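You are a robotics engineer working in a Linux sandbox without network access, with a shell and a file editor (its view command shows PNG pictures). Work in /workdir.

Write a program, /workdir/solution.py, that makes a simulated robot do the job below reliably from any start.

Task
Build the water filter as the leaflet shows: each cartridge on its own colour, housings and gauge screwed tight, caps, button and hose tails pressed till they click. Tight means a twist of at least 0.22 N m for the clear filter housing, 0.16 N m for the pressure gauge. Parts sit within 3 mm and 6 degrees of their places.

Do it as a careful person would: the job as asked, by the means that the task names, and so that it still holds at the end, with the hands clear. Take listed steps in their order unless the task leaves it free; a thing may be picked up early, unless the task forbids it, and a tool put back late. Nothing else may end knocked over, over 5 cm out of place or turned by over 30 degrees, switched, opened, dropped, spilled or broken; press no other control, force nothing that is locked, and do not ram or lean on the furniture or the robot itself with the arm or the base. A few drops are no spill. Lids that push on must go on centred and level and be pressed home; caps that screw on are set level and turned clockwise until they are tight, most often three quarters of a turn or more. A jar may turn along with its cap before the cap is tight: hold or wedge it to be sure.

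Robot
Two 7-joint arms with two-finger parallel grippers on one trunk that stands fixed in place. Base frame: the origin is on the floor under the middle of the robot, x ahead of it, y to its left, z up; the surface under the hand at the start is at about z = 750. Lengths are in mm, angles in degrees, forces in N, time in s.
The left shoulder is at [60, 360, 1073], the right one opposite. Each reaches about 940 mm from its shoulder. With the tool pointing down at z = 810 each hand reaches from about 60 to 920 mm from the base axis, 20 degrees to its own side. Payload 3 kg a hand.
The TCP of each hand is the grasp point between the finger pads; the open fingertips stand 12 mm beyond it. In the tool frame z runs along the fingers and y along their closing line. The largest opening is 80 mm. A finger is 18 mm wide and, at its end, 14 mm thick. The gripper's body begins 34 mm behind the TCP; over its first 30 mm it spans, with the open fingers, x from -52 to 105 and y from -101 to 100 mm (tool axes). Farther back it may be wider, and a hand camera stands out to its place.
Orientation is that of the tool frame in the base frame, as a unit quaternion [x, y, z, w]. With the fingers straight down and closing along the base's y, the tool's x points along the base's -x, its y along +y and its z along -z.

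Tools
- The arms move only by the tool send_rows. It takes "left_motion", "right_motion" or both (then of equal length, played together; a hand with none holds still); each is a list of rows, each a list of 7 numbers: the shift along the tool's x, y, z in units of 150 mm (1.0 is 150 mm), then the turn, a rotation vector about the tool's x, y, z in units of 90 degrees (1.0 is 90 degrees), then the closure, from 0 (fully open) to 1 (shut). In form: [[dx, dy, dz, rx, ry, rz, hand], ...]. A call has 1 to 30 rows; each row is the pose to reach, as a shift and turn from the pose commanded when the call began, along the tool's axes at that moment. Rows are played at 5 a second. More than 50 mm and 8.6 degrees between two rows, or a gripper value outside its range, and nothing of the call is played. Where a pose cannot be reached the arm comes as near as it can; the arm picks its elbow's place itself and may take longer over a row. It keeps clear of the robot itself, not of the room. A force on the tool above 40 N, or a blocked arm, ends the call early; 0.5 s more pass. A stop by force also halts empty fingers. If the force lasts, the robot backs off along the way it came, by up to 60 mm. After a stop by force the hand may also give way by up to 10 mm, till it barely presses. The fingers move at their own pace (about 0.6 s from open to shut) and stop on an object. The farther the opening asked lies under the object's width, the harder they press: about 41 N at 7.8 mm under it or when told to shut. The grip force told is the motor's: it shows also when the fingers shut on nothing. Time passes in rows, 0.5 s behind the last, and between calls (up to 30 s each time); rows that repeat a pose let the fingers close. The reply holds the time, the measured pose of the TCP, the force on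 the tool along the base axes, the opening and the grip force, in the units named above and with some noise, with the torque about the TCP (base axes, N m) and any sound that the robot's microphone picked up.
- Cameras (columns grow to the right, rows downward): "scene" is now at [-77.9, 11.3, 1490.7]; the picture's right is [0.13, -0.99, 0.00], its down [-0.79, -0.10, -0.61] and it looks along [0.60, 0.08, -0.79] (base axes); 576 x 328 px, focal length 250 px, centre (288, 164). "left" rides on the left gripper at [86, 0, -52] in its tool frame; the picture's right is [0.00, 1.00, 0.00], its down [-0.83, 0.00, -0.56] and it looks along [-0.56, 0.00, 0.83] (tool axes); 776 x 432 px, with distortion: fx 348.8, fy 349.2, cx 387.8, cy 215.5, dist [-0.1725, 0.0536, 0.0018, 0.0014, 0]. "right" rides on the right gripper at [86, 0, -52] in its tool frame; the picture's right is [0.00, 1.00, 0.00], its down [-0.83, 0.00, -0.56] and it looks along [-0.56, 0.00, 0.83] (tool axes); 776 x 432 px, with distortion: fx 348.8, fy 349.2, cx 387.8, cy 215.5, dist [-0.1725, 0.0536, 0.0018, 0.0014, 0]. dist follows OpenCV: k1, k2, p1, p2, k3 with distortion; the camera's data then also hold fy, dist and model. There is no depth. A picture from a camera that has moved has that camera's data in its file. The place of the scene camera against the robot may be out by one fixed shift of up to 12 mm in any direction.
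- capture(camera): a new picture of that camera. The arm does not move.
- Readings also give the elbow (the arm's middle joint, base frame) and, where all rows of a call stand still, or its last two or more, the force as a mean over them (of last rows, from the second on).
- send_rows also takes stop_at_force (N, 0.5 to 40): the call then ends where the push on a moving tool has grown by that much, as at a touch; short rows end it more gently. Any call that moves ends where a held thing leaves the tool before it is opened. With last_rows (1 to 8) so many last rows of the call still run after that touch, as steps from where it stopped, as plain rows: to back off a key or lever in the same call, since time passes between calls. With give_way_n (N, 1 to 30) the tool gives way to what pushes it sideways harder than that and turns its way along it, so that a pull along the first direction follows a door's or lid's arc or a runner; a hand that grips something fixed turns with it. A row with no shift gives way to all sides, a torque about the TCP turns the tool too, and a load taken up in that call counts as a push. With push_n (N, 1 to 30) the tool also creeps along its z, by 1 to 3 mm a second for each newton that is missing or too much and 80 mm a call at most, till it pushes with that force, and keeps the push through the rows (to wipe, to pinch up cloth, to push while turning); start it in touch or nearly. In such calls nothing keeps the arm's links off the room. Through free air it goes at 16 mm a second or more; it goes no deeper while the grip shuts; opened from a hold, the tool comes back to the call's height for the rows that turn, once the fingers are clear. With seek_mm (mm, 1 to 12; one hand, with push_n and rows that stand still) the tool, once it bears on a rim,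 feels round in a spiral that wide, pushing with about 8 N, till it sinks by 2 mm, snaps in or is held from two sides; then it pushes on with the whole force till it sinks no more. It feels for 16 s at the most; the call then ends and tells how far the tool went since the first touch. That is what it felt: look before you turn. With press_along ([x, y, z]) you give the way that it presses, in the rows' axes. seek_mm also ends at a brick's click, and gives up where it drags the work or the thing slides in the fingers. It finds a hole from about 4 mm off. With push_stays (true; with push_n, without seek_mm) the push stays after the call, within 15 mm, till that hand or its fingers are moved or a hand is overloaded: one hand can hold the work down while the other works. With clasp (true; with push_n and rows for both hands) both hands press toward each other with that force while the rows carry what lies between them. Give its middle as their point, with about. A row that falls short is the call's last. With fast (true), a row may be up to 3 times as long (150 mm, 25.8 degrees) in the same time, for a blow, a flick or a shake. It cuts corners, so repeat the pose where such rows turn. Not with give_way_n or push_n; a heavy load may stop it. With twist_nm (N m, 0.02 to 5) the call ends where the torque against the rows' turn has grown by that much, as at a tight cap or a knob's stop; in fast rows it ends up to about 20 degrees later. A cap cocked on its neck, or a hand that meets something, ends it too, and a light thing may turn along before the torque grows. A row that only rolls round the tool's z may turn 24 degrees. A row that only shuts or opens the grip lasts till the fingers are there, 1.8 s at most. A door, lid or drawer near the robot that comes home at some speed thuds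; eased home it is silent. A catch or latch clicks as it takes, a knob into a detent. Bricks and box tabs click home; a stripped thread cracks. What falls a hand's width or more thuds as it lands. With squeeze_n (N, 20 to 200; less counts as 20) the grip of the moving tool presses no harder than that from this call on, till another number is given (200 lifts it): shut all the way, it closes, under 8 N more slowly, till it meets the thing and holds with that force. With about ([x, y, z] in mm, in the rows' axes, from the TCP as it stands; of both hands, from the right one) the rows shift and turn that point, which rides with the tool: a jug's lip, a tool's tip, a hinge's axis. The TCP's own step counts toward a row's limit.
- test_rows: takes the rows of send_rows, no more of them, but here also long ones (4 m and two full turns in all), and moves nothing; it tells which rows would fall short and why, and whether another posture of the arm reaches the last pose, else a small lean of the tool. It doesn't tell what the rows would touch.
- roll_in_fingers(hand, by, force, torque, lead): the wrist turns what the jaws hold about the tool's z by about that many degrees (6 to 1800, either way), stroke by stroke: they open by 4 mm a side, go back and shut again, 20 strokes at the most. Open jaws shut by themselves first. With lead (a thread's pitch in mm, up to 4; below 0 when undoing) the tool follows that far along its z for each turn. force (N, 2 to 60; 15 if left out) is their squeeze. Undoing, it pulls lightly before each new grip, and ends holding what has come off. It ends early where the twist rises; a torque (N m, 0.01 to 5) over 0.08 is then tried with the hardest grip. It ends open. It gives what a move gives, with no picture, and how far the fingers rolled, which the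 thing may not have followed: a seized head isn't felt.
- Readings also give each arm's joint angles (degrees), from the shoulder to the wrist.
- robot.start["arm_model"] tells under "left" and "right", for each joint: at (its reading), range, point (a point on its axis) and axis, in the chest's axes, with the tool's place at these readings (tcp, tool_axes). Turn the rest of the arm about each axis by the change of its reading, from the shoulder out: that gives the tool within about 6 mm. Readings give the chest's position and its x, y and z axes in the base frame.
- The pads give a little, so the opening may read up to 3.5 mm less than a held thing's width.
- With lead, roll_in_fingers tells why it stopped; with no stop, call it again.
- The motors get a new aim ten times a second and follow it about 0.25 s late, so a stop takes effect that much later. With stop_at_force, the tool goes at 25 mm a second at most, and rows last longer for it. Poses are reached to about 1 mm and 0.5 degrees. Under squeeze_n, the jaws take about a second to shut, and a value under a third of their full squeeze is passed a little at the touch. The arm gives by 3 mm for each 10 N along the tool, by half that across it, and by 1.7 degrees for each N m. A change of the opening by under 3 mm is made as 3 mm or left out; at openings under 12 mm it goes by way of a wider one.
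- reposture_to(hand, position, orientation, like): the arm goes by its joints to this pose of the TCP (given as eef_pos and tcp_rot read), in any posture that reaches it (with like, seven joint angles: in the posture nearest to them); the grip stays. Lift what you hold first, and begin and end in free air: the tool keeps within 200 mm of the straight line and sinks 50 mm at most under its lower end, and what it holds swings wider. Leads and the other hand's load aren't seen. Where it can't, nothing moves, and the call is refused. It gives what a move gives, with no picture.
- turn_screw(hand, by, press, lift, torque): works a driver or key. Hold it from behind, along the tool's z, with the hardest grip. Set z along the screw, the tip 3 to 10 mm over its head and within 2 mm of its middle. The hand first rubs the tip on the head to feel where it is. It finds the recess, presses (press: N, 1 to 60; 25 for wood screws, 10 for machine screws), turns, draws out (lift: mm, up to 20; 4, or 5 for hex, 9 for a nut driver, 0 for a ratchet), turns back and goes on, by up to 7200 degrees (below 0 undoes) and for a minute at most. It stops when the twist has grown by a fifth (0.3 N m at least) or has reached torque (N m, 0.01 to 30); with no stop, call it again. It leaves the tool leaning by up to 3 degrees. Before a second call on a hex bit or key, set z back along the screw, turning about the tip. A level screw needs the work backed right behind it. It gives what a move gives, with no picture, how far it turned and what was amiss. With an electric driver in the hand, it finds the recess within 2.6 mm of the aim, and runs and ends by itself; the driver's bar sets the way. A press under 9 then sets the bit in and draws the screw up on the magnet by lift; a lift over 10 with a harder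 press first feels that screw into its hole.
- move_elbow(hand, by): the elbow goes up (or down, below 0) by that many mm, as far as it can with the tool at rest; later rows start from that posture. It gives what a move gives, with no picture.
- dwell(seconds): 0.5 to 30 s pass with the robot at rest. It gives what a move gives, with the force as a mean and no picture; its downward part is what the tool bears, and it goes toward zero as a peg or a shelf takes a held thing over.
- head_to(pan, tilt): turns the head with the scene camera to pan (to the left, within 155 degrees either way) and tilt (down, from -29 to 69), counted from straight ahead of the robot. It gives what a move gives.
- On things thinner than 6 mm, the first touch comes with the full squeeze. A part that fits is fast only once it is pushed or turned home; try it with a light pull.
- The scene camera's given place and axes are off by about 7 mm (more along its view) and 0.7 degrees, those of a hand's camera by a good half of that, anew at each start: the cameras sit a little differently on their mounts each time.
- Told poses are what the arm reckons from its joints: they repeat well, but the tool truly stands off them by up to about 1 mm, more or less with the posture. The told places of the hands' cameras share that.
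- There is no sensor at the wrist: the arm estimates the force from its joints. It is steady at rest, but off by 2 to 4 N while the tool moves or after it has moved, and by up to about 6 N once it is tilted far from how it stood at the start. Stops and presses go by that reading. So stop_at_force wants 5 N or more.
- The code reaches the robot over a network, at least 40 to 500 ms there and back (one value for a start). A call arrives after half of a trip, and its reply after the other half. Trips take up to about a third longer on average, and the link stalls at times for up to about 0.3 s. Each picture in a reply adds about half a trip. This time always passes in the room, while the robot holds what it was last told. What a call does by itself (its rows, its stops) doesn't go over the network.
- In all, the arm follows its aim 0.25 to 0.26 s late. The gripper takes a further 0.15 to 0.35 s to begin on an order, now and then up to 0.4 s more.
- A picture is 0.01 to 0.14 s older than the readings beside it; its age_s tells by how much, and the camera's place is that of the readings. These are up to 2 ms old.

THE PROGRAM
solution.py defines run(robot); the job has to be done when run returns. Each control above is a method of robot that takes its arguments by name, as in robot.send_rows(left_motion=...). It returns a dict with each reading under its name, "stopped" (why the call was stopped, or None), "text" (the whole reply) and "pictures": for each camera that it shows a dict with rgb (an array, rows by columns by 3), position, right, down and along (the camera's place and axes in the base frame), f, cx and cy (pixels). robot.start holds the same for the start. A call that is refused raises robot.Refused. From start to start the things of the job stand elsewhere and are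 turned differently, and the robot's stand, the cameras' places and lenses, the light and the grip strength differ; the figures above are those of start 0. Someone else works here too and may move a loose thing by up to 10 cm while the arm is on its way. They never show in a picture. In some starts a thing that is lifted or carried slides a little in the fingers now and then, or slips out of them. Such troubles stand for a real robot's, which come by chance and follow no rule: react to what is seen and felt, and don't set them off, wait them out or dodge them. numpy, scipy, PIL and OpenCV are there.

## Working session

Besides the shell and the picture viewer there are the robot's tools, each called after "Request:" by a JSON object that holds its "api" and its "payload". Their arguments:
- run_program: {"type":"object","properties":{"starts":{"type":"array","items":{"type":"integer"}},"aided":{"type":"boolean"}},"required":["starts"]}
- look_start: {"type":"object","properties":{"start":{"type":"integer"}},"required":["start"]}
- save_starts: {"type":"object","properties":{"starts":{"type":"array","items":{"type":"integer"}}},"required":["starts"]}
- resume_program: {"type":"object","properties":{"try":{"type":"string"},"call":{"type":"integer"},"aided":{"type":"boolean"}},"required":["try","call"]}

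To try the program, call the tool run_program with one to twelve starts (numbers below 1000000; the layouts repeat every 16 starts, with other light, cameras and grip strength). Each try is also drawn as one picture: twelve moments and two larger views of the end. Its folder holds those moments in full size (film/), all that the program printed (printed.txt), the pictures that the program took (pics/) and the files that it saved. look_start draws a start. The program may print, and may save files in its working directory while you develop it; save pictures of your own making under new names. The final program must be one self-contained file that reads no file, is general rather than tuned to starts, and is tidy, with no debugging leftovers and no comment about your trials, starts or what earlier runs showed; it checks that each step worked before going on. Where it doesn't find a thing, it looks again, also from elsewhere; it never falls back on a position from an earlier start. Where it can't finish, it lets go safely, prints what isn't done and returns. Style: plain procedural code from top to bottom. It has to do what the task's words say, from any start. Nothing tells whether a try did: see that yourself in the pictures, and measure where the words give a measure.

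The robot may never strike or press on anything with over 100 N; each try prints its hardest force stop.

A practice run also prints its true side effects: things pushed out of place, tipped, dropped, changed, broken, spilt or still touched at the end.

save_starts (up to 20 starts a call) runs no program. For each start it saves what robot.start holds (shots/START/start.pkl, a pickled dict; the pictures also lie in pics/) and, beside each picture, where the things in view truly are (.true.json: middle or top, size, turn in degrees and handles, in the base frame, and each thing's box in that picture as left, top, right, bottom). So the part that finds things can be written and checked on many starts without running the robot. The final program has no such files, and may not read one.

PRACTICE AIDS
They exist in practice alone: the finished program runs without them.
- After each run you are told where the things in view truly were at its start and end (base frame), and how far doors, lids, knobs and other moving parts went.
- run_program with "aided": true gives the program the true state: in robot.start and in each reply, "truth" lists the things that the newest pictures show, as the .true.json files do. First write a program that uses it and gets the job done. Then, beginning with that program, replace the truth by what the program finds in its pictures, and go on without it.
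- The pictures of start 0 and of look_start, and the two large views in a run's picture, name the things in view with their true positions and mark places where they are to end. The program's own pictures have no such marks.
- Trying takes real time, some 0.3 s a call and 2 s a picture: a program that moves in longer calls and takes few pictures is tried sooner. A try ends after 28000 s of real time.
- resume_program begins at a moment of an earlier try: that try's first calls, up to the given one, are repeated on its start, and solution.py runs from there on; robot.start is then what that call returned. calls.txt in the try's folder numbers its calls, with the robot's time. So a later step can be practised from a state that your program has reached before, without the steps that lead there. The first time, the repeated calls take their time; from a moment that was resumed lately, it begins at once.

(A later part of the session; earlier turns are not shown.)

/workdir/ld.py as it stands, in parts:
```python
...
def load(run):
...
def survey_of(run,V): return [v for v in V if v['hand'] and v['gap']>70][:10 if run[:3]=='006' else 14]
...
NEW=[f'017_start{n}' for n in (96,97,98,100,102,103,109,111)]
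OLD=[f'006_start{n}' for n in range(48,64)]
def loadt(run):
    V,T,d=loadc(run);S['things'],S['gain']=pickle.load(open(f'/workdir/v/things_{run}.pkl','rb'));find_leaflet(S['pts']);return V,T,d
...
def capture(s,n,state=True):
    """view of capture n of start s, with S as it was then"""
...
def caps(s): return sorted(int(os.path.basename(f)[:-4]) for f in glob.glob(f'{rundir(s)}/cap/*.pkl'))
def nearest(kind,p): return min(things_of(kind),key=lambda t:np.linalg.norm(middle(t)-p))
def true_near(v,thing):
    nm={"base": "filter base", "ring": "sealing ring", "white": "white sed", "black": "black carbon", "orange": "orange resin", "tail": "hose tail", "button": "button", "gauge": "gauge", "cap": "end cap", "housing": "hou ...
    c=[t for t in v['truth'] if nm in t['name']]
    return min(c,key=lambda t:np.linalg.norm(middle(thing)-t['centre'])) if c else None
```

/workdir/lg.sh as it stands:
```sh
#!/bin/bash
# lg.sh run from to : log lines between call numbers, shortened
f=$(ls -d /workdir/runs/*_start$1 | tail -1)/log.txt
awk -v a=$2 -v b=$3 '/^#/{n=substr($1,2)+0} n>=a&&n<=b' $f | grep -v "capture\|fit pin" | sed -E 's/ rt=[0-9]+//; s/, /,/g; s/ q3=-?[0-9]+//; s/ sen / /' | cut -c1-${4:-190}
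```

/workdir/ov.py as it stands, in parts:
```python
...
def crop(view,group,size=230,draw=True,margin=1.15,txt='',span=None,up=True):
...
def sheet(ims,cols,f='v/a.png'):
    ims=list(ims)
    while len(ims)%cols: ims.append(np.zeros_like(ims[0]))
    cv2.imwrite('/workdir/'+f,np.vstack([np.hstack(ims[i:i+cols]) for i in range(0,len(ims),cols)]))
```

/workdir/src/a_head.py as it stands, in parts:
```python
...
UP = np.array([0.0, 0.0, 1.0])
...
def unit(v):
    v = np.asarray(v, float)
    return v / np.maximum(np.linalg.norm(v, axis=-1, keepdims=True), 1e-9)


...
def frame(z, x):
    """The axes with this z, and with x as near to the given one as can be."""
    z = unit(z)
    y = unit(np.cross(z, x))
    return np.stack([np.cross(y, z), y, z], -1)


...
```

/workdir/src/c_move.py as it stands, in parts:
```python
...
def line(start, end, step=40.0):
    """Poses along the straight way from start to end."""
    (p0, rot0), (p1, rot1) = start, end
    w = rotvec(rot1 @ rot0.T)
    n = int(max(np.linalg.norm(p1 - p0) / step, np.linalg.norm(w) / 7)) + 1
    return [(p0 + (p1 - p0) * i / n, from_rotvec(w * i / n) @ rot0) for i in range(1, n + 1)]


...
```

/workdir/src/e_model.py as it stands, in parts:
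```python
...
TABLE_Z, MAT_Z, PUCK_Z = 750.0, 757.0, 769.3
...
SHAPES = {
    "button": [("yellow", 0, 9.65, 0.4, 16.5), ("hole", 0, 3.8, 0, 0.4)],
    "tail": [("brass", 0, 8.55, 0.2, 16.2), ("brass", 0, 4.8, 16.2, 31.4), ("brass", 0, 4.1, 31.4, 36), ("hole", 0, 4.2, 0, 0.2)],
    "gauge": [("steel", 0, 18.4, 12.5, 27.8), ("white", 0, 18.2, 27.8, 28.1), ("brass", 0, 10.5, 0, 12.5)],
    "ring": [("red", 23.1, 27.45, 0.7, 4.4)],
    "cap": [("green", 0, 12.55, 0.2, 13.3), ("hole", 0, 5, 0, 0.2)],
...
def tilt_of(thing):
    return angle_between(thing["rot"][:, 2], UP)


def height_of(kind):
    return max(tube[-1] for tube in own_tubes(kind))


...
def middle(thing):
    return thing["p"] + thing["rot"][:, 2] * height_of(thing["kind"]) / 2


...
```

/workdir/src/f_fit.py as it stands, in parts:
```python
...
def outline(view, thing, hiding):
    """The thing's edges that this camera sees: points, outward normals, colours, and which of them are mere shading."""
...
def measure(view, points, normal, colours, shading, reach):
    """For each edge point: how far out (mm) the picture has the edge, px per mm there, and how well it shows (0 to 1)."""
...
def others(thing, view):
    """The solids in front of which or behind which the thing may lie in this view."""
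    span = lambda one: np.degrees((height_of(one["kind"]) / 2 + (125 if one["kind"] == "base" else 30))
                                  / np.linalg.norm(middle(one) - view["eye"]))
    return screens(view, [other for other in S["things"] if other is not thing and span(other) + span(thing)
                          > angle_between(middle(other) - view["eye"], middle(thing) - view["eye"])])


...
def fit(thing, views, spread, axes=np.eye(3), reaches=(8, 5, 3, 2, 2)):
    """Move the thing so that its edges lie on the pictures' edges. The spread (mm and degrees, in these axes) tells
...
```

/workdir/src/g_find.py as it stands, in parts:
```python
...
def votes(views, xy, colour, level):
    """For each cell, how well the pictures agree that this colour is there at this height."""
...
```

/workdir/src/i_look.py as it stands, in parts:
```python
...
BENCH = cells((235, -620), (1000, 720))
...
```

View /workdir/v/a.png

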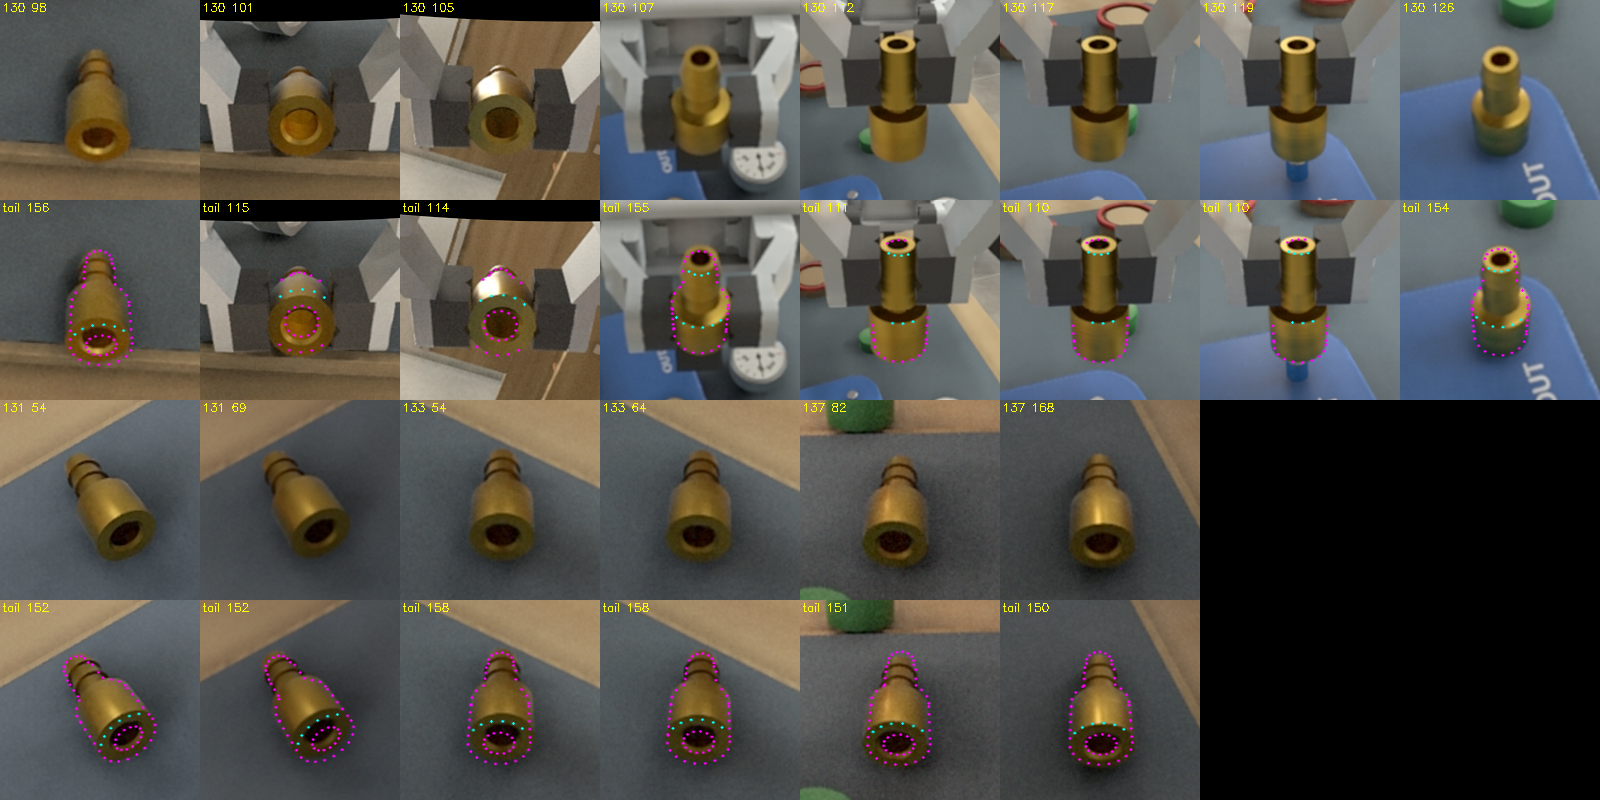

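```bash
cd /workdir; ./lg.sh 137 36 43; echo ...; ./lg.sh 137 113 136 | grep -v "fit \(ring\|cap\|hous\|black\|white\|orange\|gauge\)"; echo; ./lg.sh 139 190 280 | grep -v "squee\|  [LR][0-9]* \[.*o49"
```

```text
#36 t=121.5  R30 [399.6 202.0 908.6] F[0.1 0.5 0.5] T-0.22 o47.0 q7=61 
#37 t=123.0  R3 [399.0 203.1 908.5] F[0.5 2.1 1.1] T0.02 o47.0 q7=61 
  fit white  0.85/37 moved [-0.3,-0.3,0.1] 0.6d ERR[-0.2 -0.6 -0.0] tilt 1/0
#39 t=127.2 stop_=7 R13 [397.4 202.3 848.8] F[1.4 2.4 1.2] T0.02 o47.0 q7=63 
#40 t=129.1 squee=200 R1 [397.9 202.3 848.8] F[1.3 0.0 0.4] T0.01 o31.7 q7=63 
  fit white right 0.70/25 moved [0.6,-0.3,-0.0] 0.2d ERR[0.0 -0.8 -1.1] tilt 0/0
#42 t=131.4  R4 [398.1 202.0 868.5] F[1.5 1.9 0.8] T0.08 o13.7 q7=62 STOP row 4 (right hand): the held thing left the tool; cp is now the measured one
TROUBLE #42 the right hand was stopped on its way
#43 t=133.0  R3 [398.3 202.1 918.7] F[1.6 3.0 -0.5] T0.0 o8.6 q7=60 
...
#113 t=320.4  L7 [449.4 102.5 974.8] F[2.0 -1.4 2.8] T-0.11 o32.8 q7=-181 
  fit tail right 0.45/3 moved [-0.1,0.5,0.1] 0.1d ERR[-0.6 -0.5 -1.8] tilt 2/5
#115 t=327.9  L28 [299.6 520.1 1119.6] F[-0.2 1.6 -0.7] T0.04 o32.8 q7=7 
#116 rep t=333.9  L0 [300.5 519.9 1120.1] F[0.2 1.4 -0.3] T-0.1 o32.8 q7=-33 
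#117 t=337.5  R13 [488.3 215.7 861.6] F[2.2 0.9 1.2] T0.1 o9.7 q7=-38 
  fit base  0.75/49 moved [-1.4,1.0,-0.0] 0.1d ERR[-0.9 0.3 -0.2] tilt 0/0
  fit tail right 0.44/3 moved [0.0,0.3,0.4] 0.5d 3 2 -4 ERR[-0.7 -0.9 -1.5] tilt 1/8
#119 t=340.7 stop_=7 R7 [486.5 217.4 835.1] F[2.1 0.3 1.5] T-0.09 o9.7 q7=-38 
  fit base  0.71/42 moved [0.2,0.2,-0.1] 0.1d ERR[-0.8 0.4 -0.3] tilt 0/0
  fit tail right 0.33/0 moved [-0.0,0.2,0.1] 0.3d 0 -3 -5 ERR[-0.5 -0.2 -1.9] tilt 0/8
#121 t=344.2 stop_=7 R9 [486.3 218.8 819.9] F[0.2 2.4 1.7] T-0.1 o9.7 q7=-37 
  height tail 30.9 aside [-0.2,1.7,0.0] clicked False
#122 t=346.1 push_=9 R5 [486.6 218.9 819.3] F[-2.0 0.4 9.9] T-0.05 o9.7 q7=-37 
  height tail 30.3 aside [0.1,1.8,-0.0] clicked False
#123 t=348.0 push_=15 R5 [486.6 218.8 819.0] F[-0.8 0.8 14.9] T0.05 o9.7 q7=-37 
  height tail 30.0 aside [0.2,1.8,-0.0] clicked False
#124 t=349.9 push_=22 R5 [486.7 218.8 819.0] F[-2.5 -2.1 22.4] T0.06 o9.7 q7=-37 
  height tail 30.0 aside [0.2,1.9,-0.0] clicked False
#125 t=351.7 push_=30 R5 [486.9 218.9 818.9] F[-4.9 -5.5 29.5] T0.04 o9.7 q7=-37 
  height tail 29.9 aside [0.5,2.0,-0.0] clicked False
TROUBLE #125 the tail does not go home
#126 t=353.2  R3 [486.5 217.4 851.8] F[2.3 0.9 1.9] T-0.08 o9.7 q7=-38 
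#127 t=359.3  R22 [670.7 -319.5 807.2] F[2.5 2.7 0.9] T-0.07 o9.7 q7=-47 
#128 t=362.2 stop_=7 R10 [670.7 -319.9 782.1] F[1.3 1.1 0.7] T0.02 o9.7 q7=-47 
#129 t=363.7  R2 [670.6 -319.9 782.2] F[1.3 1.2 0.5] T0.02 o21.8 q7=-47 
#130 t=365.5  R5 [670.7 -319.3 842.6] F[0.8 0.9 -0.8] T0.01 o21.8 q7=-48 
#131 t=372.2  R24 [450.6 210.1 1006.0] F[2.5 1.8 0.1] T0.06 o79.9 q7=42 
#133 t=376.9  R16 [486.9 181.2 1006.2] F[1.8 1.7 -1.0] T-0.05 o79.9 q7=-27 
#135 t=381.7  R16 [523.6 209.0 1006.0] F[1.2 0.2 0.6] T-0.17 o79.9 q7=-92 
  fit base  0.77/418 moved [-0.7,-0.7,0.9] 0.1d ERR[-1.4 -0.3 0.7] tilt 0/0
  fit tail  0.63/48 moved [0.0,0.1,0.3] 2.5d ERR[-0.1 -1.1 0.9] tilt 98/100
STOCK base[529 110 790]t0s0.77; ring[398 -201 772]t0s0.72; ring[490 -201 772]t0s0.70; ring[584 -202 772]t0s0.73; cap[336 -54 759]t23s0.79; cap[608 -89 764]t0s0.72; cap[433 -63 764]t0s0.67; o
PLAN #136 t=381.7 tail>in: right end tail [671.0,-320.0,768.0] tilt 0 cost 0 mount

  fit base  0.60/84 moved [-0.1,0.3,-0.0] 0.1d ERR[0.6 -0.6 0.5] tilt 0/0
  fit tail  0.40/5 moved [-0.2,1.2,-0.4] 2.0d 5 -3 ERR[0.7 0.1 -0.7] tilt 2/0
seated tail True [-0.2,1.2,-0.4] 1.95
PLAN #190 t=455.9 gauge>gauge: left end gauge [410.0,37.0,771.0] tilt 0 cost 4 mount
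#191 t=460.8  L17 [409.9 36.0 843.5] F[0.7 0.5 0.7] T0.27 o51.7 q7=76 
  fit gauge  0.73/12 moved [-0.2,2.1,-0.3] 6.7d ERR[0.6 0.7 -0.9] tilt 7/0
#193 t=464.6 stop_=7 L14 [410.8 37.4 783.0] F[0.6 -0.8 1.4] T0.12 o51.7 q7=77 
  fit gauge left 0.27/3 moved [0.7,0.5,0.2] 0.0d ERR[0.9 0.7 -0.3] tilt 0/0
#196 t=468.1  L4 [410.5 36.9 803.1] F[-0.3 0.2 -1.3] T-0.15 o37.1 q7=77 
#197 t=472.1  L16 [624.9 -142.7 855.0] F[0.1 -0.3 0.8] T0.05 o37.1 q7=74 
  fit base  0.74/90 moved [-0.3,0.4,-0.0] 0.1d ERR[0.3 -0.2 0.5] tilt 0/0
  fit gauge left 0.21/-1 moved [-0.1,-0.0,0.6] 1.1d -1 -4 -3 ERR[0.6 0.8 0.2] tilt 1/0
#199 t=474.7 stop_=7 L7 [623.8 -142.6 829.3] F[-0.2 -0.3 1.2] T-0.02 o37.1 q7=74 
  fit base  0.64/51 moved [-0.1,-0.0,-0.0] 0.2d ERR[0.1 -0.2 0.5] tilt 0/0
  fit gauge left 0.54/3 moved [0.1,0.0,0.7] 0.3d 3 -4 -3 ERR[0.8 1.0 0.5] tilt 0/0
#201 t=477.9 stop_=7 L10 [624.8 -142.4 818.3] F[0.8 0.5 2.3] T0.04 o37.1 q7=74 STOP row 10 (left hand): F changed by as much as was asked; cp now lies on the row's line,as far along as the t
  height gauge 35.56 aside [1.0,0.3,0.0] clicked False
#202 t=482.2 push_=6 twist=0.45 L18 [625.3 -141.8 817.8] F[1.5 3.5 6.2] T0.03 o37.1 q7=-51 
stroke gauge went 134.97 total 134.97 level 35.07 34.96 snug False twist
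#207 t=492.7 push_=6 twist=0.45 L18 [625.4 -141.8 817.5] F[-1.6 1.8 6.4] T-0.04 o37.1 q7=-52 
stroke gauge went 135.09 total 270.06 level 34.6 34.01 snug False twist
#212 t=502.8 push_=6 twist=0.45 L18 [625.2 -141.1 816.8] F[-1.6 2.4 4.5] T-0.19 o37.1 q7=-53 
stroke gauge went 134.82 total 404.88 level 34.13 33.31 snug False twist
#217 t=513.6 push_=6 twist=0.45 L18 [625.0 -141.6 816.9] F[-3.0 4.3 5.8] T0.13 o37.1 q7=-53 
stroke gauge went 135.15 total 540.03 level 33.66 33.51 snug False twist
#222 t=526.4 push_=6 twist=0.45 L18 [624.9 -141.7 816.9] F[-1.4 1.8 3.3] T0.1 o37.1 q7=-54 
stroke gauge went 135.16 total 675.19 level 33.41 31.51 snug False twist
#227 t=538.0 push_=6 twist=0.45 L18 [625.2 -141.6 816.0] F[0.7 3.9 5.2] T-0.19 o37.1 q7=-53 
stroke gauge went 135.02 total 810.2 level 32.95 32.51 snug False twist
#232 t=549.9 push_=6 twist=0.45 L18 [625.0 -141.7 816.7] F[-1.3 1.4 6.8] T0.06 o37.1 q7=-54 
stroke gauge went 135.05 total 945.26 level 33.21 33.11 snug False twist
#237 t=560.2 push_=6 twist=0.45 L18 [625.1 -141.5 816.7] F[-0.9 3.6 5.4] T-0.11 o37.1 q7=-54 
stroke gauge went 135.19 total 1080.45 level 33.21 33.11 snug False twist
#242 t=571.5 push_=6 twist=0.45 L18 [625.1 -142.0 816.4] F[-2.2 2.3 7.5] T-0.1 o37.1 q7=-54 
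stroke gauge went 135.29 total 1215.75 level 32.91 32.81 snug False twist
#247 t=581.8 push_=6 twist=0.45 L18 [625.7 -140.4 815.1] F[-2.8 3.8 6.9] T-0.06 o37.1 q7=-54 
stroke gauge went 135.31 total 1351.05 level 32.44 31.71 snug False twist
#252 t=592.7 push_=6 twist=0.45 L18 [625.6 -142.8 816.8] F[1.4 -1.7 1.8] T-0.22 o36.9 q7=-14 STOP row 13 (left hand): the torque grew by the amount asked; cp is now the measured one
stroke gauge went 91.28 total 1442.33 level 33.31 32.91 snug False twist
#254 t=595.6  L5 [625.9 -142.5 819.9] F[-0.2 1.1 -0.6] T-0.13 o48.9 q7=71 
#255 t=596.7  L2 [624.5 -142.0 817.9] F[1.2 0.0 0.2] T0.0 o48.9 q7=70 
#257 t=599.3  L1 [624.7 -142.3 817.7] F[0.0 1.7 4.1] T0.43 o36.8 q7=69 
stroke gauge went 1.99 total 1462.33 level 34.21 34.21 snug True twist 0.48 0.41
#259 t=602.6  L5 [624.5 -142.0 875.1] F[1.4 -0.5 0.8] T-0.05 o48.8 q7=68 
  fit base  0.79/93 moved [-0.2,0.0,-0.1] 0.1d ERR[0.0 -0.2 0.4] tilt 0/0
  fit gauge  0.64/8 moved [0.1,-0.1,-0.5] 0.9d 8 7 ERR[-0.2 -0.0 -0.2] tilt 1/0
seated gauge True [0.1,-0.1,-0.5] 0.85
PLAN #260 t=602.6 ring>white: right end ring [590.0,-415.0,772.0] tilt 0 cost 7 mount
#261 t=611.2  L30 [346.9 516.8 1131.5] F[1.8 0.7 2.1] T-0.08 o48.8 q7=-11 
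#262 t=612.3  L2 [347.2 516.4 1131.8] F[1.6 0.7 2.1] T-0.09 o48.8 q7=-11 
#263 rep t=614.1  L0 [300.2 520.1 992.8] F[0.7 -0.3 0.7] T-0.02 o48.8 q7=-34 
#264 t=616.0  L6 [300.2 520.0 1119.8] F[0.3 1.7 0.0] T-0.07 o48.8 q7=-33 
#265 t=620.8  R19 [589.7 -390.2 843.6] F[1.1 -0.2 1.6] T0.2 o13.9 q7=2 
  fit ring  0.72/31 moved [0.7,-0.6,0.3] 0.5d ERR[0.2 -0.3 -0.2] tilt 1/0
#267 t=624.8 stop_=7 R14 [590.2 -391.4 784.8] F[2.9 0.5 0.9] T0.12 o13.9 q7=6 STOP row 14 (right hand): F passed its limit at 40 N; cp is now the measured one
#268 t=625.8  R2 [590.2 -391.5 784.8] F[2.3 0.2 3.2] T0.11 o13.9 q7=6 
  fit ring right 0.50/9 moved [1.8,-0.5,0.8] 0.3d ERR[1.3 -1.6 -1.7] tilt 0/3
#271 t=629.6  R4 [590.6 -391.5 803.4] F[1.6 0.1 -1.1] T-0.06 o5.5 q7=5 
#272 t=633.1  R13 [566.5 -160.1 861.9] F[1.8 0.3 0.0] T0.11 o5.5 q7=43 
  fit base  0.76/90 moved [0.2,-0.3,-0.3] 0.1d ERR[0.3 -0.6 0.1] tilt 0/0
  fit ring right 0.81/22 moved [-0.6,0.7,-0.3] 3.0d 22 22 19 ERR[1.2 -0.7 -1.0] tilt 3/3
#274 t=636.1 stop_=7 R9 [566.7 -162.0 825.1] F[1.9 1.7 1.4] T0.2 o5.5 q7=40 
  fit base  0.63/53 moved [0.6,0.3,0.1] 0.0d ERR[0.8 -0.3 0.2] tilt 0/0
  fit ring right 0.82/23 moved [0.0,0.4,0.7] 0.6d 23 22 -11 ERR[0.6 -0.4 -0.5] tilt 1/0
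#276 t=638.3 stop_=7 R5 [568.0 -162.4 818.0] F[1.7 0.0 -0.6] T0.17 o5.5 q7=41 
  height ring 45.16 aside [0.4,-0.1,-0.0] clicked False
#277 t=639.7  R2 [567.9 -161.6 818.4] F[1.6 4.1 1.0] T0.1 o9.9 q7=41 
#278 t=641.2  R4 [566.0 -166.7 872.7] F[0.6 1.4 -14.6] T0.0 o10.4 q7=40 
  fit base  0.09/-45 moved [2.3,-1.8,0.0] 0.0d ERR[8.1 8.9 -40.8] tilt 0/10
TROUBLE #279 the base is not where it was
#280 t=642.9  R3 [565.3 -169.1 922.7] F[2.2 -0.1 -14.2] T0.09 o10.4 q7=37 
```

```bash
cd /workdir; cat > pm2.py <<'E'
# pm2.py cols scale start:n start:n ... -> v/a.png montage of whole captures
from ld import *
cols,sc=int(sys.argv[1]),float(sys.argv[2]);ims=[]
for a in sys.argv[3:]:
    s,ns=a.split(':')
    for n in ns.split(','):
        n=min(caps(s),key=lambda c:abs(c-int(n)));v=capture(s,n);im=(255*(v['rgb']/255.)**.8).astype(np.uint8)[...,::-1]
        im=cv2.resize(im,None,fx=sc,fy=sc,interpolation=cv2.INTER_AREA if sc<1 else cv2.INTER_CUBIC);cv2.putText(im,f'{s} {n}',(2,12),0,.45,(0,255,255),1);ims.append(im)
sheet(ims,cols)
E
python3 pm2.py 2 1 139:273,275,279 136:52
```

```text
(no output)
```

View /workdir/v/a.png

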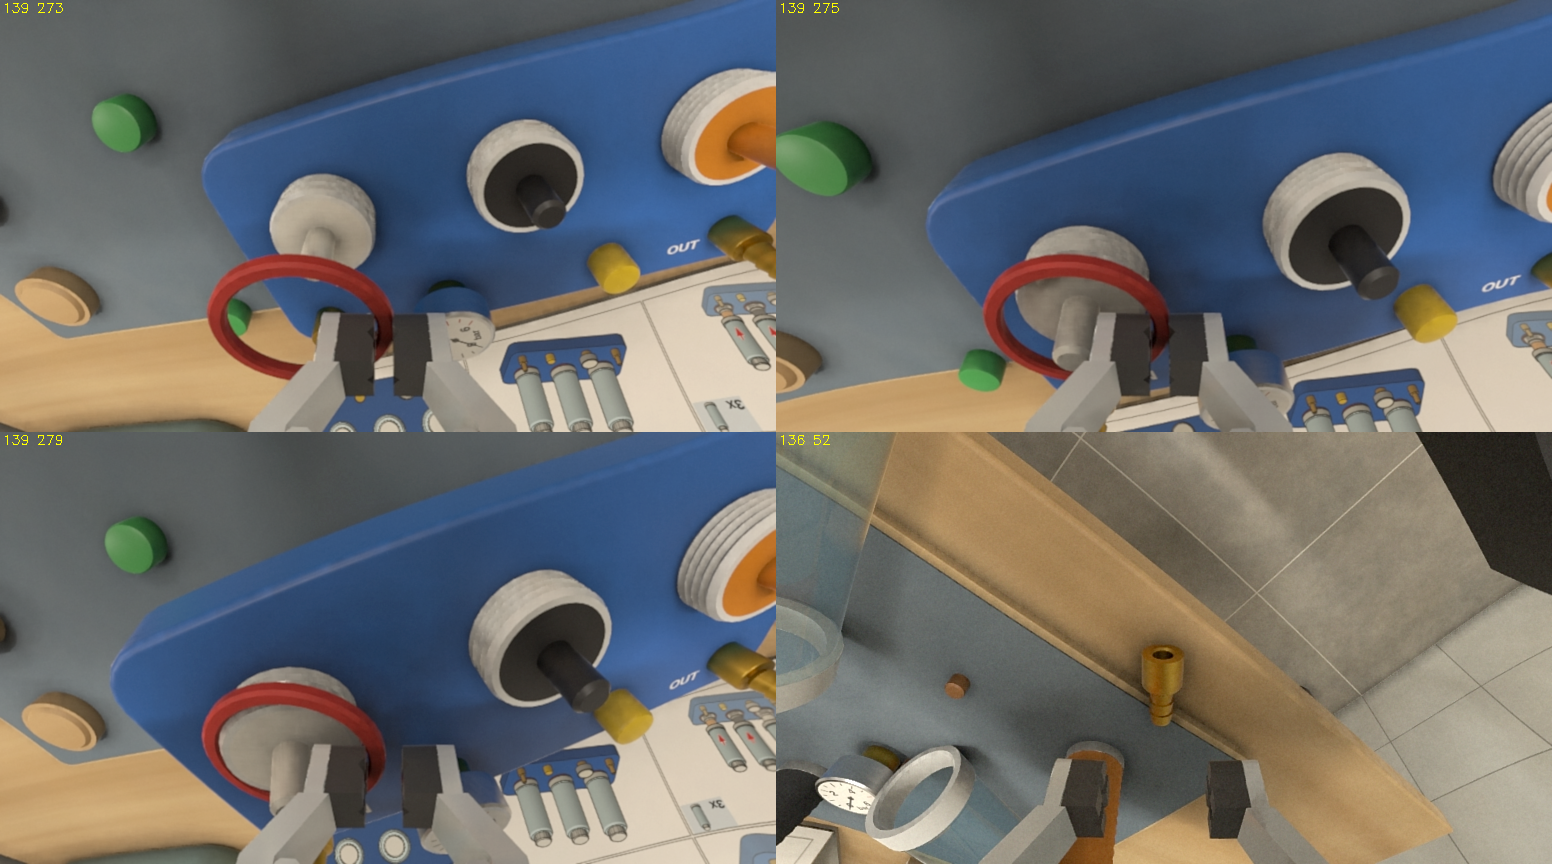

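```bash
cd /workdir; cat > t23.py <<'E'
from ld import *
ims=[]
for n in (270,275,279):
    v=capture(139,n);im=(255*(v['rgb']/255.)**.7).astype(np.uint8)[170:432,180:480,::-1]
    ims.append(cv2.resize(im,None,fx=1.8,fy=1.8,interpolation=cv2.INTER_CUBIC))
    for t in v['truth']:
        if 'ring' in t['name'] or 'base' in t['name']: print(n,{k:t[k] for k in t if k not in('box','handles')})
    print(v['r']['right_eef_pos'],v['r']['right_tcp_rot'],v['r']['right_force'],v['r']['right_ft_torque'],v['r']['right_grasp_force'],v['r']['right_opening'])
sheet(ims,3)
E
python3 t23.py; grep -n "^#27[6-9]\|^#28[0-4]" runs/018_start139/log.txt | cut -c1-250
```

```text
270 {'name': 'blue filter base', 'centre': [581.0, -100.0, 790.0], 'size': [270.0, 132.0, 66.0], 'yaw': 91.0, 'tilt': 0, 'foot_top_z': [757.0, 823.0]}
270 {'name': 'red sealing ring', 'centre': [406.0, -412.0, 772.0], 'size': [56.0, 56.0, 5.0], 'yaw': -91.0, 'tilt': 0, 'foot_top_z': [769.0, 774.0]}
270 {'name': 'red sealing ring', 'centre': [498.0, -413.0, 772.0], 'size': [56.0, 56.0, 5.0], 'yaw': -91.0, 'tilt': 0, 'foot_top_z': [769.0, 774.0]}
270 {'name': 'red sealing ring', 'centre': [591.0, -416.0, 774.0], 'size': [56.0, 56.0, 5.0], 'yaw': -90.0, 'tilt': 3, 'foot_top_z': [769.0, 778.0]}
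[590.4, -391.8, 784.8] [0.002, 1.0, -0.001, 0.001] [2.6, -0.6, 3.4] [0.07, 0.27, 0.09] 21.3 5.3
275 {'name': 'blue filter base', 'centre': [581.0, -100.0, 790.0], 'size': [270.0, 132.0, 66.0], 'yaw': 91.0, 'tilt': 0, 'foot_top_z': [757.0, 823.0]}
275 {'name': 'red sealing ring', 'centre': [406.0, -412.0, 772.0], 'size': [56.0, 56.0, 5.0], 'yaw': -91.0, 'tilt': 0, 'foot_top_z': [769.0, 774.0]}
275 {'name': 'red sealing ring', 'centre': [498.0, -413.0, 772.0], 'size': [56.0, 56.0, 5.0], 'yaw': -91.0, 'tilt': 0, 'foot_top_z': [769.0, 774.0]}
275 {'name': 'red sealing ring', 'centre': [561.0, -185.0, 812.0], 'size': [56.0, 56.0, 5.0], 'yaw': -105.0, 'tilt': 0, 'foot_top_z': [810.0, 815.0]}
[566.7, -162.0, 825.1] [0.129, 0.991, 0.029, 0.0] [1.9, 1.7, 1.4] [-0.11, 0.13, 0.2] 20.2 5.5
279 {'name': 'blue filter base', 'centre': [576.0, -111.0, 831.0], 'size': [270.0, 132.0, 66.0], 'yaw': 92.0, 'tilt': 10, 'foot_top_z': [773.0, 889.0]}
279 {'name': 'red sealing ring', 'centre': [406.0, -412.0, 772.0], 'size': [56.0, 56.0, 5.0], 'yaw': -91.0, 'tilt': 0, 'foot_top_z': [769.0, 774.0]}
279 {'name': 'red sealing ring', 'centre': [498.0, -413.0, 772.0], 'size': [56.0, 56.0, 5.0], 'yaw': -91.0, 'tilt': 0, 'foot_top_z': [769.0, 774.0]}
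279 {'name': 'red sealing ring', 'centre': [560.0, -192.0, 859.0], 'size': [56.0, 56.0, 5.0], 'yaw': -105.0, 'tilt': 2, 'foot_top_z': [855.0, 863.0]}
[566.0, -166.7, 872.7] [0.129, 0.992, 0.017, 0.003] [0.6, 1.4, -14.6] [-0.87, 0.17, 0.0] 0.1 10.4
420:#276 sen t=638.3 rt=979 stop_=7 R5 [568.0 -162.4 818.0] F[1.7 0.0 -0.6] T0.17 o5.5 q3=15 q7=41 
422:#277 sen t=639.7 rt=981  R2 [567.9 -161.6 818.4] F[1.6 4.1 1.0] T0.1 o9.9 q3=15 q7=41 
423:#278 sen t=641.2 rt=983  R4 [566.0 -166.7 872.7] F[0.6 1.4 -14.6] T0.0 o10.4 q3=17 q7=40 
424:#279 capture right
427:#280 sen t=642.9 rt=986  R3 [565.3 -169.1 922.7] F[2.2 -0.1 -14.2] T0.09 o10.4 q3=19 q7=37 
428:#281 sen t=647.0 rt=991  R9 [528.4 -168.6 1010.9] F[1.0 -0.3 -0.3] T0.1 o80.0 q3=21 q7=18  heard: thud, thud
429:#282 sen t=648.0 rt=993  R2 [528.4 -168.5 1010.9] F[0.9 -0.3 -0.3] T0.1 o80.0 q3=21 q7=18 
430:#283 rep t=649.5 rt=994  R0 [528.6 -166.1 994.6] F[-0.8 0.1 2.1] T0.22 o80.0 q3=1 q7=18 
431:#284 sen t=650.6 rt=994  R2 [527.9 -167.1 1006.2] F[1.5 -0.9 0.5] T-0.05 o80.0 q3=1 q7=18 
```

View /workdir/v/a.png

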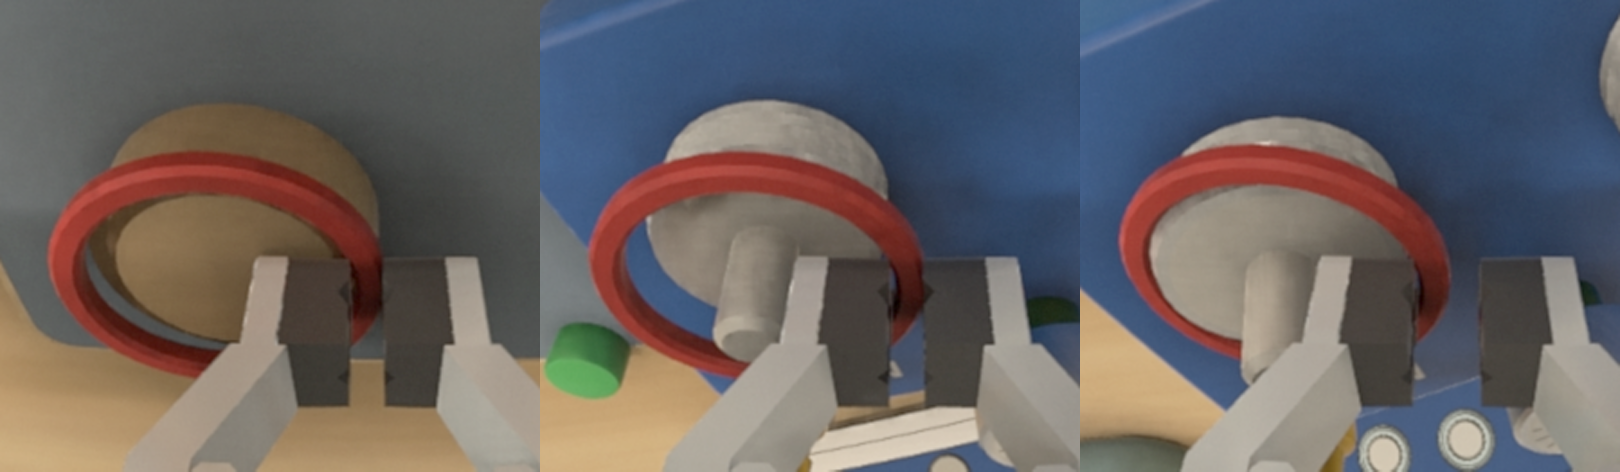

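```bash
cd /workdir
cat > t24.py <<'E'
from ld import *
for s,ns,k in [(131,(38,41,44,46,52),'button'),(136,(37,40,43,45,50),'button'),(139,(37,40,43,45,50),'button'),(130,(98,101,105,107,112,117,119,126),'tail'),(139,(192,195,198,200,260),'gauge')]:
  for n in ns:
    n=min(caps(s),key=lambda c:abs(c-n));v=capture(s,n);t=nearest(k,v['tcp']);tr=true_near(v,t)
    print(s,n,k,t['on'],'tcp',v['tcp'].round(1),'true',tr['centre'],tr['size'],tr['foot_top_z'],tr['tilt'],'mine',middle(t).round(1),'in tool',((np.array(tr['centre'])-v['tcp'])@v['tool_axes']).round(1))
E
python3 t24.py
```

```text
131 38 button None tcp [366.  199.7 835.6] true [366.0, 201.0, 766.0] [20.0, 20.0, 17.0] [757.0, 774.0] 0 mine [366.1 200.2 765.3] in tool [-1.2  0.  69.6]
131 41 button right tcp [367.3 200.4 775.3] true [367.0, 201.0, 768.0] [20.0, 20.0, 17.0] [759.0, 776.0] 0 mine [366.9 201.2 765.3] in tool [-0.6  0.3  7.4]
131 44 button right tcp [485.4  31.3 847.9] true [485.0, 31.0, 840.0] [20.0, 20.0, 17.0] [831.0, 849.0] 1 mine [485.2  33.3 837.8] in tool [0.4 0.4 7.9]
131 46 button right tcp [485.7  31.9 821.2] true [485.0, 32.0, 814.0] [20.0, 20.0, 17.0] [805.0, 822.0] 0 mine [485.4  33.9 812.2] in tool [-0.2  0.7  7.2]
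131 52 button None tcp [485.9  31.6 862.7] true [484.0, 33.0, 796.0] [20.0, 20.0, 17.0] [788.0, 805.0] 0 mine [484.6  34.5 794.1] in tool [-1.4  1.9 66.7]
136 37 button None tcp [391.2 -64.9 835.3] true [393.0, -64.0, 766.0] [20.0, 20.0, 17.0] [757.0, 774.0] 0 mine [392.4 -64.3 765.3] in tool [-1.7  0.6 69.3]
136 40 button right tcp [392.4 -64.9 775.6] true [393.0, -64.0, 767.0] [20.0, 20.0, 17.0] [758.0, 775.0] 1 mine [392.6 -64.7 765.3] in tool [-0.5  0.9  8.6]
136 43 button right tcp [472.4   4.8 846.5] true [473.0, 5.0, 838.0] [20.0, 20.0, 17.0] [829.0, 846.0] 1 mine [473.7   4.9 836.4] in tool [-0.7  0.2  8.5]
136 45 button right tcp [473.    4.5 821.5] true [473.0, 5.0, 813.0] [20.0, 20.0, 17.0] [804.0, 821.0] 1 mine [473.8   3.9 811.4] in tool [-0.1  0.5  8.5]
136 50 button None tcp [473.    4.3 863.8] true [473.0, 5.0, 796.0] [20.0, 20.0, 17.0] [788.0, 805.0] 0 mine [473.8   4.6 795. ] in tool [-0.4  0.8 67.8]
139 38 button None tcp [ 362.6 -111.7  836.9] true [362.0, -111.0, 766.0] [20.0, 20.0, 17.0] [757.0, 774.0] 0 mine [ 361.6 -111.1  765.3] in tool [ 1.  -0.1 70.9]
139 41 button left tcp [ 362.6 -112.1  776.4] true [362.0, -111.0, 766.0] [20.0, 20.0, 17.0] [758.0, 775.0] 0 mine [ 362.2 -111.4  765.3] in tool [ 1.3  0.1 10.4]
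139 44 button left tcp [623.3 -57.  848.6] true [622.0, -56.0, 839.0] [20.0, 20.0, 17.0] [830.0, 847.0] 0 mine [622.6 -56.1 838.1] in tool [ 1.6 -0.3  9.6]
139 44 button left tcp [623.3 -57.  848.6] true [622.0, -56.0, 839.0] [20.0, 20.0, 17.0] [830.0, 847.0] 0 mine [622.6 -56.1 838.1] in tool [ 1.6 -0.3  9.6]
139 52 button None tcp [624.1 -57.3 863.8] true [623.0, -57.0, 796.0] [20.0, 20.0, 17.0] [788.0, 805.0] 0 mine [623.3 -57.1 795.4] in tool [ 1.8  0.2 67.8]
130 98 tail None tcp [346.6 277.9 832.4] true [359.0, 280.0, 766.0] [18.0, 18.0, 36.0] [752.0, 779.0] 100 mine [356.5 278.9 766.2] in tool [-12.4   1.3  66.4]
130 101 tail right tcp [346.8 279.5 772.1] true [359.0, 281.0, 766.0] [18.0, 18.0, 36.0] [752.0, 779.0] 100 mine [356.7 280.3 766.1] in tool [-12.3   0.4   6.2]
130 105 tail right tcp [475.1   0.2 960.3] true [476.0, 4.0, 973.0] [18.0, 18.0, 36.0] [955.0, 992.0] 2 mine [475.8   4.2 970.7] in tool [-11.6   0.2   6.5]
130 107 tail right tcp [ 476.2    3.6 1046. ] true [476.0, 4.0, 973.0] [18.0, 18.0, 36.0] [955.0, 992.0] 2 mine [476.    3.7 970.9] in tool [ 1.1 -0.6 73. ]
130 112 tail left tcp [475.7   3.2 985.8] true [476.0, 4.0, 973.0] [18.0, 18.0, 36.0] [955.0, 991.0] 2 mine [475.3   3.7 971.1] in tool [ 0.5  0.1 12.8]
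130 117 tail left tcp [480.7 -94.7 860.5] true [480.0, -94.0, 848.0] [18.0, 18.0, 36.0] [830.0, 866.0] 1 mine [480.5 -94.5 846. ] in tool [ 0.7 -0.8 12.5]
130 119 tail left tcp [481.8 -93.1 835.1] true [481.0, -93.0, 823.0] [18.0, 18.0, 36.0] [805.0, 841.0] 1 mine [481.3 -92.8 820.8] in tool [ 0.2 -0.8 12.2]
130 126 tail None tcp [482.6 -91.2 874.8] true [481.0, -95.0, 806.0] [18.0, 18.0, 36.0] [788.0, 824.0] 0 mine [481.4 -95.4 803.2] in tool [-1.9 -0.1 68.9]
139 192 gauge None tcp [409.9  36.3 843.2] true [411.0, 37.0, 772.0] [38.0, 38.0, 29.0] [757.0, 786.0] 0 mine [410.4  36.6 771.1] in tool [-1.4  0.1 71.2]
139 195 gauge left tcp [410.7  37.1 783.1] true [411.0, 37.0, 772.0] [38.0, 38.0, 29.0] [757.0, 786.0] 0 mine [411.1  37.2 771.1] in tool [-0.2 -0.3 11.1]
139 198 gauge left tcp [ 624.5 -142.7  854.9] true [625.0, -143.0, 844.0] [38.0, 38.0, 29.0] [829.0, 858.0] 0 mine [ 625.9 -142.   843.1] in tool [-0.3 -0.5 10.9]
139 200 gauge left tcp [ 623.5 -142.7  829.2] true [624.0, -143.0, 818.0] [38.0, 38.0, 29.0] [803.0, 832.0] 0 mine [ 624.8 -141.9  817.4] in tool [-0.3 -0.5 11.2]
139 260 gauge None tcp [ 624.1 -142.   875.5] true [625.0, -142.0, 802.0] [38.0, 38.0, 29.0] [788.0, 817.0] 0 mine [ 624.7 -142.3  805.8] in tool [-0.6 -0.5 73.5]
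```

```bash
cd /workdir; cat >> ov.py <<'E'
def diag(view,th,size=320,margin=1.3,txt=''):
    """overlay: green = found edge, red = not found; short line to the measured edge"""
    im=crop(view,[th],size,draw=False,margin=margin,txt=txt or f"{th['kind']} {th.get('score',0):.2f}/{th.get('evidence',0):.0f}")
    c=middle(th);far=np.linalg.norm(c-view['eye']);r=150 if th['kind']=='base' else np.hypot(height_of(th['kind'])/2,max(t[2] for t in SHAPES[th['kind']]))*margin
    z=unit(c-view['eye']); x=np.cross(z,UP) if abs(z[2])<.995 else view['axes'][:,0]; A=frame(z,x)
    pts,nor,col,sh=outline(view,th,others(th,view))
    if not len(pts): return im
    out,scale,worth=measure(view,pts,nor,col,sh,2)
    def uv(P): q=(P-view['eye'])@A; return q[:,:2]/q[:,2:]*far/(2*r)*size+size/2-.5
    for a,b,w,k in zip(uv(pts),uv(pts+nor*out[:,None]),worth,sh):
        w=min(w*1.3,1);colr=(255*int(k),int(255*w),int(255*(1-w)))
        cv2.circle(im,(int(a[0]*16),int(a[1]*16)),22,colr,-1,cv2.LINE_AA,4);cv2.line(im,(int(a[0]*16),int(a[1]*16)),(int(b[0]*16),int(b[1]*16)),colr,1,cv2.LINE_AA,4)
    return im
E
cat > t22.py <<'E'
from ld import *
ims=[]
for s,n in [(130,98),(130,101),(130,107),(130,117),(130,126),(131,54),(133,54),(137,82),(137,168),(136,52)]:
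    v=capture(s,n)
    t=nearest('tail',v['tcp']); fit(t,[v],(3,3,1,4,4,4)) if not t['on'] else fit(t,[v],(1,1,1,2,2,2))
    ims.append(diag(v,t));print(s,n,(middle(t)-true_near(v,t)['centre']).round(1),round(tilt_of(t)),true_near(v,t)['tilt'])
sheet(ims,5)
E
python3 t22.py
```

```text
130 98 [-1.   0.   0.2] 101 100
130 101 [-2.8 -0.7 -0.1] 103 100
130 107 [-0.5 -0.2 -1.8] 2 2
130 117 [ 0.5 -0.5 -1.8] 1 1
130 126 [ 0.3  0.5 -2.6] 1 0
131 54 [ 0.1  0.9 -0.2] 101 100
133 54 [-1.3  0.1 -1.1] 101 100
137 82 [ 1.8 -0.7 -0.1] 102 100
137 168 [-0.9 -0.1  1.1] 100 100
136 52 [ 1.  -0.2  0. ] 83 82
```

View /workdir/v/a.png

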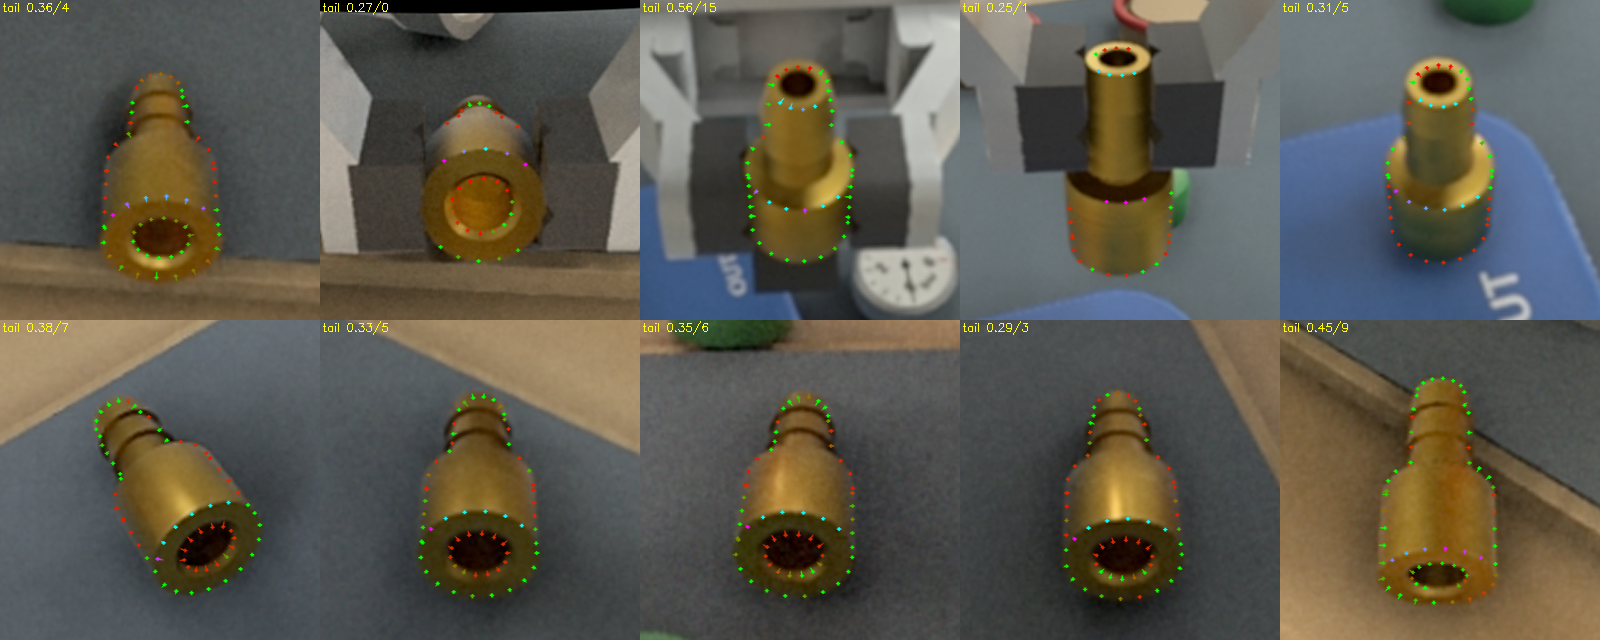

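```bash
cd /workdir; cat > t25.py <<'E'
from ld import *
import json
for run in NEW+OLD[::3]:
    V,T,d=loadt(run);H=survey_of(run,V)
    m=(votes(H,BENCH,"mat",MAT_Z)>0.7).astype(np.uint8)
    m=cv2.morphologyEx(m,cv2.MORPH_OPEN,np.ones((3,3)))
    n,lab,st,_=cv2.connectedComponentsWithStats(cv2.dilate(m,np.ones((7,7))))
    big=(lab==1+st[1:,4].argmax())&(m>0)
    r=cv2.minAreaRect(BENCH[big].astype(np.float32))
    k=int(run.split('t')[-1])%16
    tr=[t for f in glob.glob(f'shots/{k}/pics/*.true.json') for t in (lambda j:j if isinstance(j,list) else j.get('things',j))(json.load(open(f))) if 'board' in t['name'] or ' mat' in t['name']]
    print(run,np.round(r[0]),np.round(r[1]),round(r[2],1),[(t['centre'],t['size'],t['yaw']) for t in tr+[t for t in T if 'board' in t['name']]][:1])
E
python3 t25.py; head -c 1500 v/truth.txt
```

```text
017_start96 [481.  72.] [747. 294.] 90.0 []
017_start97 [583. -29.] [744. 288.] 90.0 []
017_start98 [483.  19.] [740. 281.] 89.5 []
017_start100 [488. 115.] [738. 279.] 90.0 [([490.0, 110.0, 761.0], [740.0, 290.0, 22.0], -90.0)]
017_start102 [637.  61.] [726. 282.] 90.0 [([640.0, 60.0, 761.0], [740.0, 290.0, 22.0], -90.0)]
017_start103 [490.  19.] [744. 276.] 90.0 []
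017_start109 [432. -40.] [723. 291.] 90.0 [([440.0, -40.0, 761.0], [740.0, 290.0, 22.0], -90.0)]
017_start111 [488. -74.] [737. 279.] 89.6 []
006_start48 [481.  70.] [744. 294.] 90.0 []
006_start51 [484.  28.] [756. 312.] 90.0 []
006_start54 [636.  60.] [723. 285.] 90.0 []
006_start57 [487. 112.] [726. 288.] 90.0 []
006_start60 [498.  20.] [280. 730.] 1.0 []
006_start63 [487. -73.] [740. 279.] 89.7 []
-- 0 16
   black carbon cartr [601, 307, 810] -173 0 [757, 863]  [33.0, 33.0, 106.0]
   blue filter base   [564, 43, 790] 95 0 [757, 823]  [270.0, 132.0, 66.0]
   brass hose tail    [333, -34, 761] -178 83 [750, 773]  [18.0, 18.0, 36.0]
   brass hose tail    [434, -84, 766] -46 100 [752, 779]  [18.0, 18.0, 36.0]
   clear filter housi [354, 384, 784] -15 90 [752, 816]  [54.0, 54.0, 152.0]
   clear filter housi [374, 119, 784] -124 90 [746, 823]  [54.0, 54.0, 152.0]
   green end cap      [367, -102, 764] 37 0 [757, 771]  [26.0, 26.0, 14.0]
   green end cap      [493, -142, 764] -58 0 [757, 771]  [26.0, 26.0, 14.0]
   green end cap      [663, -138, 757] 153 0 [750, 764]  [26.0, 26.0, 14.0]
   orange resin cartr [418, 19, 810] 58 0 [757, 863]  [33.0, 33.0, 106.0]
   pressure gauge     [337, -332, 766] 172 57 [738, 795]  [38.0, 38.0, 29.0]
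   red sealing ring   [398, -250, 772] -90 0 [769, 774]  [56.0, 56.0, 5.0]
   red sealing ring   [490, -250, 772] -90 0 [769, 774]  [56.0, 56.0, 5.0]
   red sealing ring   [582, -250, 772] -90 0 [769, 774]  [56.0, 56.0, 5.0]
   white sediment car [423, 427, 810] 132 0 [757, 863]  [33.0, 33.0, 106.0]
   yellow air vent bu [386, 319, 766] 132 0 [757, 774]  [20.0, 20.0, 17.0]
-- 1 16
   black carbon cartr [701, 192, 810] 42 0 [757, 863]  [33.0, 33.0, 106.0]
   blue filter base   [698, 3, 789] 87 2 [754, 824]  [270.0, 132.0, 66.0]
   brass hose tail    [503, 10, 766] 149 100 [752, 779]  [18.0, 18.0, 36.0]
   brass hose tail    [580, 72, 766] 59 100 
```

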